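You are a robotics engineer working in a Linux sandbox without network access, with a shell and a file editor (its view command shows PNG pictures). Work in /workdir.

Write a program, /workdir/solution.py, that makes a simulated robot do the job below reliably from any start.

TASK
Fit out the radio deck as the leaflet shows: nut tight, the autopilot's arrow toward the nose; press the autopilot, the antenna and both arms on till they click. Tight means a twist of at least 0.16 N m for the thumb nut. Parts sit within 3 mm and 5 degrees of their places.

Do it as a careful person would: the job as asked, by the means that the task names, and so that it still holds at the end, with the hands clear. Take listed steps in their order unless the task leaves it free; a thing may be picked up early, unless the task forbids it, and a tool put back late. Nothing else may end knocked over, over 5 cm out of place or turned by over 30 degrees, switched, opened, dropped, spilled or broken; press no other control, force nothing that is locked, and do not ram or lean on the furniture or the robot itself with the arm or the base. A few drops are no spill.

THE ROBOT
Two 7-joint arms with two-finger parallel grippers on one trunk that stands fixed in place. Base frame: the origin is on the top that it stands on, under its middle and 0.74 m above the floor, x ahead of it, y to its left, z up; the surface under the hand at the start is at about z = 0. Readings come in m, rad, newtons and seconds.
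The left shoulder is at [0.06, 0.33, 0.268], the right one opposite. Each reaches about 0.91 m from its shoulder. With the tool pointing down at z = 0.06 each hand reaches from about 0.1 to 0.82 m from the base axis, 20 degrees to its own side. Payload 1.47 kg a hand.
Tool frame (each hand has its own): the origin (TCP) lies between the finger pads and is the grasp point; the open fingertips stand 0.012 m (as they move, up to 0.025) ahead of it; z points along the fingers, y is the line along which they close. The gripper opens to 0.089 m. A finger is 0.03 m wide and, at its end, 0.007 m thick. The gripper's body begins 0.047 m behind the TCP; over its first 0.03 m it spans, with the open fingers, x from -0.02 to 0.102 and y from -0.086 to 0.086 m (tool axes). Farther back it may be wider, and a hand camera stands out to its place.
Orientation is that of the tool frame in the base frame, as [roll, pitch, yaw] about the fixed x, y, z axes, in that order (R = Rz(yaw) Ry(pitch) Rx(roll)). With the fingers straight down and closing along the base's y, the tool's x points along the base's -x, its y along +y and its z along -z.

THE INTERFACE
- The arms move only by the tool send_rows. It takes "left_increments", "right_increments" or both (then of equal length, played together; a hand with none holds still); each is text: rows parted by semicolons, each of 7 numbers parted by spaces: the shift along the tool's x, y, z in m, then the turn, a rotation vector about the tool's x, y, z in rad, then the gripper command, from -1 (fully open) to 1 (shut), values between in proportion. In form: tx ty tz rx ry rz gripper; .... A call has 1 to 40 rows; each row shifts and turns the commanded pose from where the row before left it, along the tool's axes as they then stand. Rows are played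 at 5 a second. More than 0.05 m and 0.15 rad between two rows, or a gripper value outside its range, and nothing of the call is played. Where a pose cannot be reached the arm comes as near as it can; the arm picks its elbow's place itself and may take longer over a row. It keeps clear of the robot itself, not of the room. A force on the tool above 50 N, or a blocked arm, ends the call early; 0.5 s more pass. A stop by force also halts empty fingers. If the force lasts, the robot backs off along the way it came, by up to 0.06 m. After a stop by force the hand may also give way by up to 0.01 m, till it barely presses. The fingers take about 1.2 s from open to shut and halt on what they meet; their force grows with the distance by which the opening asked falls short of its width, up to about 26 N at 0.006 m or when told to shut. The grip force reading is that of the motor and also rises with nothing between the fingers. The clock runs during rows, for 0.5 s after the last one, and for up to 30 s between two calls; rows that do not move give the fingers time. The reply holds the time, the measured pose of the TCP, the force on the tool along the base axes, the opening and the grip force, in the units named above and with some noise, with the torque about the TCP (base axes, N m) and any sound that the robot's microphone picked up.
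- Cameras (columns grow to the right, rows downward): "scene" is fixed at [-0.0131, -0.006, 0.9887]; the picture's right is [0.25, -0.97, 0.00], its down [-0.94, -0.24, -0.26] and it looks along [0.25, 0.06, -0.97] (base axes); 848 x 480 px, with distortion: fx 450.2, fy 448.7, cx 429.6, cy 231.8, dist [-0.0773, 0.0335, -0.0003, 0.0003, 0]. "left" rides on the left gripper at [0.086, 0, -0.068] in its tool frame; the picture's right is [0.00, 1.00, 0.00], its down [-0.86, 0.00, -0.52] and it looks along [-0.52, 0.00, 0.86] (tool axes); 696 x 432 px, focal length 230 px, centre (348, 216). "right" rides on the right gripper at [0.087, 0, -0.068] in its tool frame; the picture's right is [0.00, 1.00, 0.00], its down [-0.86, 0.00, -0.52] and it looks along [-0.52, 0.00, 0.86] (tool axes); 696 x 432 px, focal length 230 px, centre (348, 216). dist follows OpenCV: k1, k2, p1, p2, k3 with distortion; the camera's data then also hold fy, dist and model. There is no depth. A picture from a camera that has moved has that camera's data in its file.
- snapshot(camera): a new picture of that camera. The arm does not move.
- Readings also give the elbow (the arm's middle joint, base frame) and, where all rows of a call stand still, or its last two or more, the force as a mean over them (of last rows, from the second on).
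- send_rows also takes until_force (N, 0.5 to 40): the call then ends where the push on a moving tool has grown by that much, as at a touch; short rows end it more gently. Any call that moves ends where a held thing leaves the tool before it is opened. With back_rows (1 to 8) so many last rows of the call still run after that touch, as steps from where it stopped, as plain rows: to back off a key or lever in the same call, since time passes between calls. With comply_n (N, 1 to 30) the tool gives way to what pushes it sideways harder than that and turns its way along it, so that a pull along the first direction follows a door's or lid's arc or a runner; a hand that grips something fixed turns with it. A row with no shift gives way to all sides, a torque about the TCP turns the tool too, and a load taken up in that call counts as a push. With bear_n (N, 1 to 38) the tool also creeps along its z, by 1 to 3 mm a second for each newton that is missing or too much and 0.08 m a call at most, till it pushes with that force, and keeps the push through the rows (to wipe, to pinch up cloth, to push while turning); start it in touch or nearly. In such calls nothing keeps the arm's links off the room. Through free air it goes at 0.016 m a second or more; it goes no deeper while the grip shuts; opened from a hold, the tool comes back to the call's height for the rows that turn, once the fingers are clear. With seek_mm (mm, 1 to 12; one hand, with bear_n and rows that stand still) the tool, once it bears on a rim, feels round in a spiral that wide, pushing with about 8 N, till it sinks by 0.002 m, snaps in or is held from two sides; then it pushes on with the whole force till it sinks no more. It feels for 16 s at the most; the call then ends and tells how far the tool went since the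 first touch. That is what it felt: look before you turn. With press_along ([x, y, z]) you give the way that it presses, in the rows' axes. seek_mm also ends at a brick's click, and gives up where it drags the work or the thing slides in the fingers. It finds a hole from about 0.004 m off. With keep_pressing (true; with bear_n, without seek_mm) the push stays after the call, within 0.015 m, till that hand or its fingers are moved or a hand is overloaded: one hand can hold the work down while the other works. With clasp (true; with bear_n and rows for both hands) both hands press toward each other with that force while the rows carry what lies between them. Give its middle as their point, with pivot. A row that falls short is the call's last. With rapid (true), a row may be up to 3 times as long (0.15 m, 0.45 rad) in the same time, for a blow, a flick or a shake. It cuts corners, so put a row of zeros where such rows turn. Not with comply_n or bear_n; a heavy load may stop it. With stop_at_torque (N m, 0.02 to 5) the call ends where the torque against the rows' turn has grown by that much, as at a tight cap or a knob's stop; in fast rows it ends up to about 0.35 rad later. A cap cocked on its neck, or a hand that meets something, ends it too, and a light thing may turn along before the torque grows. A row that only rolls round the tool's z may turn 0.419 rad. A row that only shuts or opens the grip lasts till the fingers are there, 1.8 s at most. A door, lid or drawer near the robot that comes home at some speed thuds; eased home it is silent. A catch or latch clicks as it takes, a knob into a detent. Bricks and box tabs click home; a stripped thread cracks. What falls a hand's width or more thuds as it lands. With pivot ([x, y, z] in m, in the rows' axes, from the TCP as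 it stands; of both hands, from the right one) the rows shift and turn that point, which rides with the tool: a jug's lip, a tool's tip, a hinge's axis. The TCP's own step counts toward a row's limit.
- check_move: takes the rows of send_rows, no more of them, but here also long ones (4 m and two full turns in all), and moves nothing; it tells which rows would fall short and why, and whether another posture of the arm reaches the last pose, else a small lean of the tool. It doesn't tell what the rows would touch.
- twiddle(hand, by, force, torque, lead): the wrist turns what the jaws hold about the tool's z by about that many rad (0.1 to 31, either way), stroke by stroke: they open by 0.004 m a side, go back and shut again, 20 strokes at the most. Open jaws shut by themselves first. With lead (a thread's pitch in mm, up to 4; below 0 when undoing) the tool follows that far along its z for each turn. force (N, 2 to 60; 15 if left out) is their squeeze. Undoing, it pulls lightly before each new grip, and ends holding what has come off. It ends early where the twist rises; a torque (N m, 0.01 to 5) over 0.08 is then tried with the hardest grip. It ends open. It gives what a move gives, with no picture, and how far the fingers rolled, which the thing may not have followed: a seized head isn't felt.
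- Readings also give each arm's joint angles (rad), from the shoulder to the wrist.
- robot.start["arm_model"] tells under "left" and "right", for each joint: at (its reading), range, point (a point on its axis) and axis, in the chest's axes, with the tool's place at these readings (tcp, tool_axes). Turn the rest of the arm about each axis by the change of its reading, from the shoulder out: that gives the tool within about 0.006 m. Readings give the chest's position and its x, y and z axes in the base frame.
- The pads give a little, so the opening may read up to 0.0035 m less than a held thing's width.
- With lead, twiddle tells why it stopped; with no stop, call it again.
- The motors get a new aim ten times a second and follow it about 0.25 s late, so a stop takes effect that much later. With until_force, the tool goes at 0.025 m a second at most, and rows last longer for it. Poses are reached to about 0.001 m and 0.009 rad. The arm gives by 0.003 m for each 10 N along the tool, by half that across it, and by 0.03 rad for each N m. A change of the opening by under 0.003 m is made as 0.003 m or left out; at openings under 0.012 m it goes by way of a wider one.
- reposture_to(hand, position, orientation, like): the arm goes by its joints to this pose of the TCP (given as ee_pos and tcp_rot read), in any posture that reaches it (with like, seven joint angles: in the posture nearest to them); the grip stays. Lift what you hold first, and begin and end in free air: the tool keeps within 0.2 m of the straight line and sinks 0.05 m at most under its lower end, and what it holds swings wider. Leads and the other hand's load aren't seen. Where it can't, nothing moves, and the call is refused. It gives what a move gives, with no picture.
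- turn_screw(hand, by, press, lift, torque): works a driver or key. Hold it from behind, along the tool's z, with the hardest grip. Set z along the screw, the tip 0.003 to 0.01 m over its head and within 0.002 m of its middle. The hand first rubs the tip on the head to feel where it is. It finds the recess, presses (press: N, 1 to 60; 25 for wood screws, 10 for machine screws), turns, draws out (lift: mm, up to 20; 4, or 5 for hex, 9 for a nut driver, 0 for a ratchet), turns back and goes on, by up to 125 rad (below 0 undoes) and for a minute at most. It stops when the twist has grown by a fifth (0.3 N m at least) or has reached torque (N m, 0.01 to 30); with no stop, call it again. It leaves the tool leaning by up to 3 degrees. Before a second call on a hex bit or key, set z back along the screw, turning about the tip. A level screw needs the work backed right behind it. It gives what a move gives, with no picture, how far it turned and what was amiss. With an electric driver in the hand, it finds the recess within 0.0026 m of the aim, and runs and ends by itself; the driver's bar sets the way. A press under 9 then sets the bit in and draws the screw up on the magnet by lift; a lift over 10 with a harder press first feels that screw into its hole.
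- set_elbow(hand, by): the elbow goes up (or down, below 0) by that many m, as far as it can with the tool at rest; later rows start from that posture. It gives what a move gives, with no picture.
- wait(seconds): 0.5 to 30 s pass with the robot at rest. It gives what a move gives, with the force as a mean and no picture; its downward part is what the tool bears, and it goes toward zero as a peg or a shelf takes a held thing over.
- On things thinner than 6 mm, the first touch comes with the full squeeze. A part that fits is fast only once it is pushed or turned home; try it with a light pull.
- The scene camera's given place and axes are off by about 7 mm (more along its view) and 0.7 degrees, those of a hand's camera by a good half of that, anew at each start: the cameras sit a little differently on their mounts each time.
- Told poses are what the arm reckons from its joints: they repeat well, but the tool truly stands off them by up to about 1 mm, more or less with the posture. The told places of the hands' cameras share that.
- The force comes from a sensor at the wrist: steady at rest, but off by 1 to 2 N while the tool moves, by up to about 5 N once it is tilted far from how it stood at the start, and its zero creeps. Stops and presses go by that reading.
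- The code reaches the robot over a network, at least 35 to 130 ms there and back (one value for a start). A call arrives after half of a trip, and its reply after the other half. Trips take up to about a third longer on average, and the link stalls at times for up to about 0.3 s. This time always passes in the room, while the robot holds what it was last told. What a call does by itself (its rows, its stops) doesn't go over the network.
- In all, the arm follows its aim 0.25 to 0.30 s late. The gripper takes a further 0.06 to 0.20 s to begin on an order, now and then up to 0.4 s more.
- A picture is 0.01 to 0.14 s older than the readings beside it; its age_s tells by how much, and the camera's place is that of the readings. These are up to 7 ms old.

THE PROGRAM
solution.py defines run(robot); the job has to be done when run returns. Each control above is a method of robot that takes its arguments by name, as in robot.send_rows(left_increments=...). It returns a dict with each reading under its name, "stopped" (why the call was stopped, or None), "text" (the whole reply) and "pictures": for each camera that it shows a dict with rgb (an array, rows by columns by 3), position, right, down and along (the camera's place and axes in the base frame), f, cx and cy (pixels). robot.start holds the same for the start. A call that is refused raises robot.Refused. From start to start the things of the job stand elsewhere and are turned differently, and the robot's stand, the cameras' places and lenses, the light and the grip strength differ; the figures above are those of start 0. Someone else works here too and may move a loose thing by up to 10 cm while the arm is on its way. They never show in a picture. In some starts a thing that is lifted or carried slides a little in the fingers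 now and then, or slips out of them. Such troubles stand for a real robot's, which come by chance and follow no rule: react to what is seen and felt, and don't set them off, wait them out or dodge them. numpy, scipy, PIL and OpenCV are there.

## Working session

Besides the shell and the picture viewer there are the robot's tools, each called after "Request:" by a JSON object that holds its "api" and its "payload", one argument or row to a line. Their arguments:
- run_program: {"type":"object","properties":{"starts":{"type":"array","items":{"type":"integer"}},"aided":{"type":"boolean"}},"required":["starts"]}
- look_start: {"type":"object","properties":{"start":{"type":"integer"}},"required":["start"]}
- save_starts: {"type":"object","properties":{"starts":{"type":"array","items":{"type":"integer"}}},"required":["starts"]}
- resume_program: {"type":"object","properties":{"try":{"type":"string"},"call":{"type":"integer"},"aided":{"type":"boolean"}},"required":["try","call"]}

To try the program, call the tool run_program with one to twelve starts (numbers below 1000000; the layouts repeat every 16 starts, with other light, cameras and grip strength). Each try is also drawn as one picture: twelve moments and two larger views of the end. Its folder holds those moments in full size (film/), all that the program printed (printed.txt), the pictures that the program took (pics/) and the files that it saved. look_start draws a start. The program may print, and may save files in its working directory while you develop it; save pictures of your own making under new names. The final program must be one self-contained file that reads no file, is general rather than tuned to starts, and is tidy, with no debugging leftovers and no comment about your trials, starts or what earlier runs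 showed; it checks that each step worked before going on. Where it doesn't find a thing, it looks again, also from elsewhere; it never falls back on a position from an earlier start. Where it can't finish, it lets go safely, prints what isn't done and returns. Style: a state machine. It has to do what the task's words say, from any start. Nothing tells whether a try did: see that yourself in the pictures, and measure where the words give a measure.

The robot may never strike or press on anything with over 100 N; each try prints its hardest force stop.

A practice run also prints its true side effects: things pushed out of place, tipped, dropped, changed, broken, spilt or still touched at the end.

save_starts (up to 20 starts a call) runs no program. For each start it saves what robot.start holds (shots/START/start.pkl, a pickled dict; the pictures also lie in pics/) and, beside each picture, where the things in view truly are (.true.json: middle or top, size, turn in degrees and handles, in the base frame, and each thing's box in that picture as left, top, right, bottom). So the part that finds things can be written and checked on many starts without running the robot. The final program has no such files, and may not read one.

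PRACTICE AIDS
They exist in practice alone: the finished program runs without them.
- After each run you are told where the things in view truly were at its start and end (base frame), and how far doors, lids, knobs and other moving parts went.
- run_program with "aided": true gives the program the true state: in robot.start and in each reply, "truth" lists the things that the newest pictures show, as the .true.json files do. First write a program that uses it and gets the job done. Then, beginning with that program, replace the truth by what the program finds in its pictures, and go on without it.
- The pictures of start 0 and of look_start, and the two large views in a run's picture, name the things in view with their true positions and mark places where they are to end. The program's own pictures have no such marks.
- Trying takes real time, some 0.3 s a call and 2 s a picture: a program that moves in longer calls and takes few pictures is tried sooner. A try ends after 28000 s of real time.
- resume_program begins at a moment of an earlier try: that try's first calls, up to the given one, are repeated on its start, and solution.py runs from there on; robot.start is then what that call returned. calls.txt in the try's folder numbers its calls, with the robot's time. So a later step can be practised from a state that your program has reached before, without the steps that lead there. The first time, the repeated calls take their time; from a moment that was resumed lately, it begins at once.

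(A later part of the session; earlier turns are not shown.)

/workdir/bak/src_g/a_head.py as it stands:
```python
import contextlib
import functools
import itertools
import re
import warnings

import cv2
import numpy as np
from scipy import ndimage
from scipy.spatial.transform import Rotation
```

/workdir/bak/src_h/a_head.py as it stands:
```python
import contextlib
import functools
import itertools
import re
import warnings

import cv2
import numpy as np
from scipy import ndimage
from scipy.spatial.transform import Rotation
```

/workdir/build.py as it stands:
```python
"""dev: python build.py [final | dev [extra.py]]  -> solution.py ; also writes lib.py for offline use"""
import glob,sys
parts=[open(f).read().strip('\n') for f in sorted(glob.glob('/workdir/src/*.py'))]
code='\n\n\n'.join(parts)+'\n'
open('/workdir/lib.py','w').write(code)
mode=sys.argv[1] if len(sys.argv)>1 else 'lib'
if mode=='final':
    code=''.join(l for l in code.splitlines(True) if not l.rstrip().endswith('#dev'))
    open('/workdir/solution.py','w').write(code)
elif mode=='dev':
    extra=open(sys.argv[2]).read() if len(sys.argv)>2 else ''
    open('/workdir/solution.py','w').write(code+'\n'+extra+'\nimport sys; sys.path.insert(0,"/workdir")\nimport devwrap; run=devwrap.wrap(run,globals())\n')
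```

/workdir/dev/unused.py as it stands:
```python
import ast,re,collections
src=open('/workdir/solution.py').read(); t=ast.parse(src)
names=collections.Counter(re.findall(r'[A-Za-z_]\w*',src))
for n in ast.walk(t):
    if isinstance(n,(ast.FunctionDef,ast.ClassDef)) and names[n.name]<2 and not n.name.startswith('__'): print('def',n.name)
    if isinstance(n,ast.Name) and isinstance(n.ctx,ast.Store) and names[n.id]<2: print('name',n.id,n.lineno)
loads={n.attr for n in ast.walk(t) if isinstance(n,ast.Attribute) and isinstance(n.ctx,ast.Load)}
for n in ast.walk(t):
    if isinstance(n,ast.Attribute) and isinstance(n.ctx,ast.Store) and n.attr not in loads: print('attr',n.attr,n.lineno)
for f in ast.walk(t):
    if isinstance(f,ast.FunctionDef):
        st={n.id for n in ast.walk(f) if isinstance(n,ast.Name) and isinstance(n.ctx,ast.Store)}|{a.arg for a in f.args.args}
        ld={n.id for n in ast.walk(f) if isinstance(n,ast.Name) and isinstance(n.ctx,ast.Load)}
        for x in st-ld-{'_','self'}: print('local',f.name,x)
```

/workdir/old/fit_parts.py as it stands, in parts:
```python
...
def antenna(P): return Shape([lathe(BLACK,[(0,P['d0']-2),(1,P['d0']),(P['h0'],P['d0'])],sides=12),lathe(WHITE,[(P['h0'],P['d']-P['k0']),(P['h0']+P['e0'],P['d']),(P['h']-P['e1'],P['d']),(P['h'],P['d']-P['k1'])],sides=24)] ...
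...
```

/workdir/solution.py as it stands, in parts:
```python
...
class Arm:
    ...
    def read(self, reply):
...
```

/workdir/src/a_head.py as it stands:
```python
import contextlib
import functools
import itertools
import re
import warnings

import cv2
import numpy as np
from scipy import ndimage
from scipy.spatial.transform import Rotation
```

```bash
cd /workdir && cat src/k_job.py
```

```text
# ---------------------------------------------------------------- the job

class Step:
    """A part's seat on the deck (mm, degrees), and how the part is made fast there.

    mouth is the height over the seat at which the part may first touch, entered that below which it has found its way in.
    """

    def __init__(self, name, kind, seat, mouth, entered, fastening=None, steepest=32):
        x, y, z, yaw = seat
        self.name, self.kind, self.fastening = name, kind, fastening
        self.seat = flat_pose(x / 1000, y / 1000, rad(yaw), (DECK_TOP + z) / 1000)
        self.mouth, self.entered, self.steepest = mouth / 1000, entered / 1000, rad(steepest)


STEPS = [Step('front servo', SERVO, (0, SLOTS[0], -26.2, 0), 26.2, 2),
         Step('rear servo', SERVO, (0, SLOTS[1], -26.2, 0), 26.2, 2),
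         Step('clamp bar', BAR, (STUD_X, 0, 4.1, 90), 20.3, 2),
         Step('thumb nut', NUT, (STUD_X, 0, 16.1, 0), 14.3, 12.4, 'screw', 8),
         Step('front servo arm', SERVO_ARM, (SPLINE_X, SLOTS[0], 12.1, 90), 6.5, 2.5, 'click'),
         Step('rear servo arm', SERVO_ARM, (SPLINE_X, SLOTS[1], 12.1, 90), 6.5, 2.5, 'click'),
         Step('battery', BATTERY, (0, BATTERY_Y, 0, 0), 8.2, 2),
         Step('autopilot', AUTOPILOT, (0, AUTOPILOT_Y, 1.4, 0), 4.8, 3, 'click'),
         Step('antenna', ANTENNA, (0, SOCKET_Y, 2.3, 0), 18.1, 4, 'click', 50)]
LOOKOUTS = [(0, 0.09), (-0.15, 0.2), (-0.15, -0.1), (0.1, -0.15), (0.1, 0.3), (-0.1, 0.5), (-0.1, -0.35)]  # m from the deck
TIGHT, TIGHTER, NUT_PITCH = 0.22, 0.28, 1.5  # N m, N m, mm
SETBACKS, CARRIES = 10, 20  # allowed for each step
MISHAPS = Trouble, ValueError, LookupError  # a sum that has no result is a setback like any other


class Job:
    """The state machine: each state does its piece of work and returns the next state."""

    def __init__(self, robot):
        self.arms = self.left, self.right = Arm(robot, 'left'), Arm(robot, 'right')
        self.room = Room(self.arms)
        self.scout = Scout(self.room)
        self.seated = {}
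        self.arm, self.step, self.thing, self.move, self.planner = self.left, None, None, None, None
        self.setbacks = self.carries = self.attempts = self.misses = 0

    def run(self):
        state = self.clear_view
        while state:
            note('STATE', getattr(state, '__name__', 'survey'))  #dev
            try:
                state = state()
            except MISHAPS as trouble:
                print(f'{self.step.name if self.step else "looking about"}: {trouble}')
                note('TROUBLE', trouble, '' if isinstance(trouble, Trouble) else __import__('traceback').format_exc())  #dev
                self.setbacks += 1
                state = self.recover if self.setbacks <= SETBACKS else self.give_up
        undone = [step.name for step in STEPS if step not in self.seated]
        print('Not done: ' + ', '.join(undone) if undone else 'The radio deck is fitted out.')

    # ---- helpers

    def use(self, arm):
        """Gets the other arm out of the way, and this one's camera ready."""
        room, scout = self.room, self.scout
        if arm is not self.arm:
            room.travel(self.arm, room.parking(self.arm))
        self.arm = arm
        if not arm.calibrated:
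            views = scout.looks(arm, scout.circuit(arm, self.deck_middle()))
            calibrate(arm, views, room.deck, room.things(room.deck), [0.001, 0.001, 0.003])

    def deck_middle(self):
        return apply(self.room.deck.pose, DECK.shape.middle)

    def lift(self, shift=(0, 0, 0)):
        """Takes the load straight up to the height for carrying, after a step aside; lets go of it if it is caught."""
        arm = self.arm
        aside, place = shifted(arm.aim, shift), arm.aim @ arm.in_hand
        rise = max(CARRY_HEIGHT - apply(aside @ arm.in_hand, arm.load.shape.corners)[:, 2].min(), 0.002)
        in_seat = np.linalg.norm((place - self.room.deck.pose @ self.step.seat)[:2, 3]) < 0.006
        if not arm.line(aside, shifted(aside, Z * min(rise, 0.015)), until_force=35 if in_seat else 12):
            self.thing.lose(place[:3, 3])
            arm.load = None
            arm.grip(self.move.width + 2 * self.move.spare)
            self.fail_grip('it is caught and does not come up')
        arm.line(shifted(aside, Z * rise))

    def placing(self):
        """The tool's pose that brings the held part to the move's target."""
        return self.move.target @ inverse(self.arm.in_hand)

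    def above_target(self):
        return (self.arm.tool - self.placing())[2, 3]

    def fit_to_go_in(self, seat):
        """Whether the part can go into its seat as it lies in the hand; the nut has to lie on the tool's axis."""
        crooked = angle_between(self.placing()[:3, 2], -Z) > rad(4) or np.hypot(*self.arm.in_hand[:2, 3]) > 0.0025
        return self.planner.fits_seat(self.move, seat) and not (self.step.fastening == 'screw' and crooked)

    def release(self):
        """Opens the jaws just enough and draws them off the part."""
        arm, move = self.arm, self.move
        self.thing.pose, arm.load = move.target, None
        arm.grip(move.width + 2 * move.release)
        arm.back_off()

    def touch(self, tool):
        """Sets the shut fingertips lightly on the part."""
        self.arm.grip(0)
        self.room.travel(self.arm, backed_off(tool))
        if self.arm.line(along(tool, -DRAW), along(tool, -0.008), until_force=5):
            self.arm.line(along(tool, 0.003), step=0.002, until_force=2)

    def sits(self, thing, seat, views):
        """Whether the part sits in its place, as these pictures show it or, in doubt, new ones from three sides."""
        arm, scout = self.arm, self.scout
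        return scout.fitted(thing, seat, views) or scout.fitted(thing, seat, scout.looks(arm, scout.circuit(arm, seat[:3, 3])))

    # ---- states: getting to know the room

    def clear_view(self):
        for arm in self.arms[::-1]:
            arm.line(shifted(arm.aim, Z * max(0.01, 0.34 - arm.aim[2, 3])), step=0.04)
        self.room.travel(self.right, self.room.parking(self.right))
        return self.find_deck

    def find_deck(self):
        for y in (0.22, 0.45, 0.0):
            views = self.scout.looks(self.left, [tool_pose((0.33, y, 0.32), 0, rad(31))])
            if self.scout.find_deck(views):
                self.scout.find_fixtures(views)
                return functools.partial(self.survey, views)
        raise Trouble('the deck is not to be seen')

    def survey(self, first_views):
        room, scout = self.room, self.scout
        room.travel(self.right, room.parking(self.right))
        views = scout.looks(self.left, scout.circuit(self.left, self.deck_middle()) + scout.overview())
        room.deck.pose = calibrate(self.left, views[:6], room.deck, [], [0.01, 0.01, 0.03])
        views += first_views
        scout.find_fixtures(views[-3:])
        strip = room.loose[0]
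        for thing in room.loose:
            on_pegs = thing.kind is SERVO_ARM and strip.pose is not None
            if not (on_pegs and scout.find(thing, views, strip.middle[:2] + [[-0.08], [0.08]])):
                scout.find(thing, views, scout.bench())
        scout.show(views)
        room.chart(views)
        return self.choose

    def locate(self):
        """Looks for lost things round the places where they were, then over the whole table, then round other places."""
        room, scout = self.room, self.scout
        for thing in room.loose:
            if thing.near is not None:
                scout.search_round(self.arm, thing.near)
        if room.lost():
            self.use(self.left)
            scout.search_bench(self.arm)
        for x, y in LOOKOUTS:
            if self.thing.pose is None:
                scout.search_round(self.arm, apply(room.deck.pose, (x, y, 0)))
        if self.thing.pose is None:
            self.setbacks += SETBACKS // 2
            raise Trouble('the part is not to be seen')
        for thing in room.loose:
            thing.near = None
        return self.plan

    # ---- states: bringing a part

    def choose(self):
        self.step = next((step for step in STEPS if step not in self.seated), None)
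        if not self.step:
            return self.finish
        note('==== STEP', self.step.name)  #dev
        self.setbacks = self.carries = self.misses = 0
        self.thing = min((t for t in self.room.loose if t.kind is self.step.kind and not t.fixed), key=lambda t: t.pose is None)
        if self.thing.pose is None:
            self.thing.lose(self.deck_middle())
        return self.plan

    def plan(self):
        if self.room.lost():
            return self.locate
        self.carries += 1
        if self.carries > CARRIES:
            return self.give_up
        self.planner = Planner(self.room, self.arms, self.thing, self.step)
        self.move = self.planner.next_move() if self.misses < 3 else None
        m = self.move; m and note('move', m.arm.name, round(m.cost, 1), 'final' if m.final else m.target[:3, 3], 'tip', mm(apply(m.grip, (0, 0, fingertip(m.width)))), 'z', m.grip[:3, 2], m.width, m.spare, m.release, m.way_out)  #dev
        if self.move:
            return self.approach
        if self.thing.sure:
            return self.drag
        self.thing.lose()
        return self.locate

    def drag(self):
        """Draws a part that the jaws do not get round into the open, with the shut fingertips on top of it."""
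        self.misses = 0
        arm, tool, shift = self.planner.next_drag()
        note('drag', arm.name, tool[:3, 3], 'z', tool[:3, 2], 'x', tool[:3, 0], 'by', shift)  #dev
        self.use(arm)
        self.touch(tool)
        arm.bear_down(7, 10, shift)
        self.thing.lose(self.thing.middle + shift)
        arm.back_off()
        return self.locate

    def approach(self):
        """Brings the open jaws round the part, making sure on the way that it and its neighbours are still there."""
        move, thing, room, scout = self.move, self.thing, self.room, self.scout
        self.use(move.arm)
        arm, planned, opening = self.arm, move.source, move.width + 2 * move.spare
        arm.grip(min(opening, arm.asked))
        if not room.try_travel(arm, backed_off(move.tool)):
            self.fail_grip('the hand does not get over it')
        arm.grip(opening)
        nearest = apply(inverse(move.grip), thing.shape.corners)[:, 2].min()
        short = max(fingertip(move.width) - nearest, 0) + 0.014
        for leg in ((max(DRAW, short + 0.004), short), (short - 0.003, 0)):
            view = scout.look(arm, thing)
            if not scout.follow(thing, move.source, view):
                return self.withdraw
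            move.source = thing.pose
            neighbours = [t for t in room.things(thing) if not t.fixed and np.linalg.norm(t.middle - thing.middle) < 0.17]
            shift, angle = apart(planned, move.source, thing.shape.middle)
            if not scout.review([view], neighbours) or shift > 0.004 or angle > rad(7):
                return self.withdraw
            if not arm.line(*(along(move.tool, -distance) for distance in leg), step=0.012, until_force=6):
                thing.lose()
                self.fail_grip('the hand met something on its way down')
        return self.grasp

    def fail_grip(self, why):
        self.room.failures.append((self.arm, self.move.tool))
        self.misses += 1
        raise Trouble(why)

    def grasp(self):
        move, thing, arm = self.move, self.thing, self.arm
        arm.grip(0)
        if not -0.0035 < arm.opening - move.width < 0.002:
            thing.lose()
            arm.grip(move.width + 2 * move.spare)
            self.fail_grip('the jaws did not shut on the part')
        arm.load, arm.grasped, thing.pose = thing, arm.opening, None
        arm.in_hand = inverse(arm.tool) @ move.source
        arm.in_hand[1, 3] = inverse(move.grip)[1, 3]
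        self.attempts = 0
        self.lift(move.way_out)
        self.misses = 0
        return self.carry

    def carry(self):
        move = self.move
        rise = max(CARRY_HEIGHT - apply(move.target, self.thing.shape.corners)[:, 2].min(), 0.03)
        if not self.room.try_travel(self.arm, shifted(self.placing(), Z * rise)):
            self.room.failures.append((self.arm, self.placing()))
            raise Trouble('there is no free way to carry it')
        return self.align if move.final else self.set_down

    def set_down(self):
        arm = self.arm
        self.attempts += 1
        if self.attempts < 3 and not self.scout.in_hand(arm, self.scout.look(arm)):
            return self.put_aside
        if arm.line(shifted(self.placing(), Z * 0.014), until_force=6):
            arm.line(shifted(self.placing(), -Z * 0.008), step=0.002, until_force=2.5)
        note('set down height', mm(self.above_target()))  #dev
        if self.above_target() > 0.025:
            raise Trouble('something is in the way where it was to be put down')
        self.release()
        self.thing.lose()
        return self.locate

    # ---- states: fitting a part

    def align(self):
        """Brings the part over its seat, as one picture shows the two, and then does so again from nearer."""
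        move, room, arm, scout = self.move, self.room, self.arm, self.scout
        seat = inverse(room.deck.pose) @ move.target
        self.attempts += 1
        for clearance in (0.006, 0.003):
            view = scout.look(arm, room.deck)
            view.add(self.thing.shape, view.tool @ arm.in_hand)
            deck = Sighting(DECK, room.deck.pose, [view], FIXED)
            note('deck', diff(room.deck.pose, deck.pose, seat[:3, 3]), tell(deck))  #dev
            if deck.support > 0.6:
                move.target = deck.pose @ seat
            scout.show([view])
            if not (scout.in_hand(arm, view) and self.fit_to_go_in(room.deck.pose @ seat)):
                note('unfit')  #dev
                room.failures.append((arm, move.target @ move.grip))
                return self.put_aside
            if not arm.line(shifted(self.placing(), Z * (self.step.mouth + clearance)), until_force=6):
                raise Trouble('something is in the way over its seat')
        return self.insert

    def insert(self):
        """Lowers the part till it touches, lets it slide in over a chamfer, and feels for the way in from a rim."""
        step, arm = self.step, self.arm
        arm.clicked = False
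        arm.line(shifted(self.placing(), -Z * 0.002), step=0.003, until_force=5)
        note('height', mm((arm.tool - self.placing())[:3, 3]))  #dev
        if self.above_target() > step.entered:
            arm.bear_down(8, 14, comply_n=1.5)
            note('slide height', mm((arm.tool - self.placing())[:3, 3]))  #dev
        if self.above_target() > step.entered:
            arm.bear_down(10, 2, seek_mm=4)
            note('seek height', mm((arm.tool - self.placing())[:3, 3]))  #dev
            arm.bear_down(8, 8, comply_n=1.5)
            note('slide height', mm((arm.tool - self.placing())[:3, 3]))  #dev
        if self.above_target() > step.entered:
            raise Trouble('it does not go into its seat')
        return {'click': self.press, 'screw': self.screw}.get(step.fastening, self.let_go)

    def press_home(self):
        """Pushes harder and harder, giving way to the sides, till there is a click."""
        for force in (10, 22, 32, 37):
            if not self.arm.clicked:
                self.arm.bear_down(force, 8, comply_n=2)
                note('press height', mm((self.arm.tool - self.placing())[:3, 3]))  #dev

    def press(self):
        self.press_home()
        self.release()
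        return self.inspect if self.arm.clicked else self.press_from_above

    def press_from_above(self):
        """Presses the part that lies loose in its seat home with the shut fingertips."""
        arm, tools = self.arm, self.planner.touches(self.arm)
        if not len(tools):
            raise Trouble('it did not click, and there is no room to press on it')
        self.touch(tools[0])
        self.press_home()
        arm.back_off()
        if not arm.clicked:
            raise Trouble('it does not click')
        return self.inspect

    def screw(self):
        """Runs the nut down till it is tight, and then gives it a little more."""
        self.thing.pose = self.move.target
        if not any(self.arm.screw_on(25, TIGHT, NUT_PITCH) for _ in range(6)):
            raise Trouble('it does not get tight')
        self.arm.screw_on(0.6, TIGHTER, NUT_PITCH)
        return self.let_go

    def let_go(self):
        self.release()
        return self.inspect

    def inspect(self):
        if not self.sits(self.thing, self.move.target, [self.scout.look(self.arm)]):
            raise Trouble('it does not sit in its place')
        self.seated[self.step] = self.thing
        return self.choose

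    def finish(self):
        """Looks the whole deck over once more; a part that has left its place is fitted again."""
        self.use(self.left)
        views = self.scout.looks(self.arm, self.scout.circuit(self.arm, self.deck_middle(), 0.18))
        for step, thing in list(self.seated.items()):
            if not self.sits(thing, thing.pose, views):
                del self.seated[step]
        return self.choose if len(self.seated) < len(STEPS) else None

    # ---- states: setbacks

    def withdraw(self):
        if self.arm.aim[2, 3] < HOVER_HEIGHT - 0.005:
            self.arm.back_off()
        return self.plan if self.step else self.choose

    def put_aside(self):
        """Has the held part laid on the table, to be taken anew."""
        self.lift()
        if not self.planner.put_aside(self.move):
            raise Trouble('there is no place to put it down')
        return self.carry

    def recover(self):
        arm = self.arm
        if not self.left.calibrated:
            return self.clear_view
        if arm.has_lost_load():
            arm.load.lose(apply(arm.tool @ arm.in_hand, arm.load.shape.middle) * (1, 1, 0))
            arm.load = None
        if not arm.load:
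            return self.withdraw
        if self.move.final and self.attempts == 1:
            self.lift()
            return self.carry
        return self.put_aside

    def give_up(self):
        """Lowers what is held till it stands on something, lets go of it and takes the hand away."""
        arm = self.arm
        with contextlib.suppress(*MISHAPS):
            if arm.load:
                self.put_aside()()
        held, arm.load = arm.load and not arm.has_lost_load(), None
        with contextlib.suppress(*MISHAPS):
            if held:
                arm.line(shifted(arm.aim, -Z * arm.aim[2, 3]), step=0.006, until_force=3)
            arm.grip(min(arm.opening + 0.008, FULL_OPENING))
            arm.back_off()


def run(robot):
    Job(robot).run()
```

```bash
cd /workdir && python3 - <<'E'
p='src/a_head.py'
s=open(p).read()
doc='''"""Fits out the radio deck in the leaflet's order: servos, clamp bar, thumb nut, servo arms, battery, autopilot, antenna.

The things are found by fitting their shapes to the pictures of the hands' cameras. A planner chooses each grip, and
sends a part by way of the table where it has to be turned over or fetched by the other hand. The state machine in Job
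brings each part to its seat, makes it fast, checks it by touch, sound and sight, and recovers from setbacks.
"""
'''
if not s.startswith('"""'):
    open(p,'w').write(doc+s)
E
cp -r src bak/src_i; ./py build.py final; ./py dev/unused.py; grep -nE 'note\(|[^a-z_]mm\(|#dev|devwrap|diff\(|tell\(|open\(|truth' solution.py; awk 'length>130' solution.py | wc -l; wc solution.py; ./py -c "import solution; print(solution.run)" 2>&1 | tail -2; tail -5 solution.py; grep -n -B4 -A4 'the room$' solution.py | head -30
```

```text
0
  2050  12721 105999 solution.py
<function run at 0x7febafdb4f40>
            arm.back_off()


def run(robot):
    Job(robot).run()
1012-    arm.mount_error, arm.calibrated = twist(x[:6]), True
1013-    return deck.pose @ flat_pose(*x[6:])
1014-
1015-
1016:# ---------------------------------------------------------------- the room
1017-
1018-SIDE_WALL, BACK_WALL = -0.76, 0.383  # from the deck
1019-ARMS_APART = 0.18
1020-CELL, LEVELS = 0.005, np.arange(0, 0.051, 0.01)
--
1763-        """Whether the part sits in its place, as these pictures show it or, in doubt, new ones from three sides."""
1764-        arm, scout = self.arm, self.scout
1765-        return scout.fitted(thing, seat, views) or scout.fitted(thing, seat, scout.looks(arm, scout.circuit(arm, seat[:3, 3])))
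1766-
1767:    # ---- states: getting to know the room
1768-
1769-    def clear_view(self):
1770-        for arm in self.arms[::-1]:
1771-            arm.line(shifted(arm.aim, Z * max(0.01, 0.34 - arm.aim[2, 3])), step=0.04)
```

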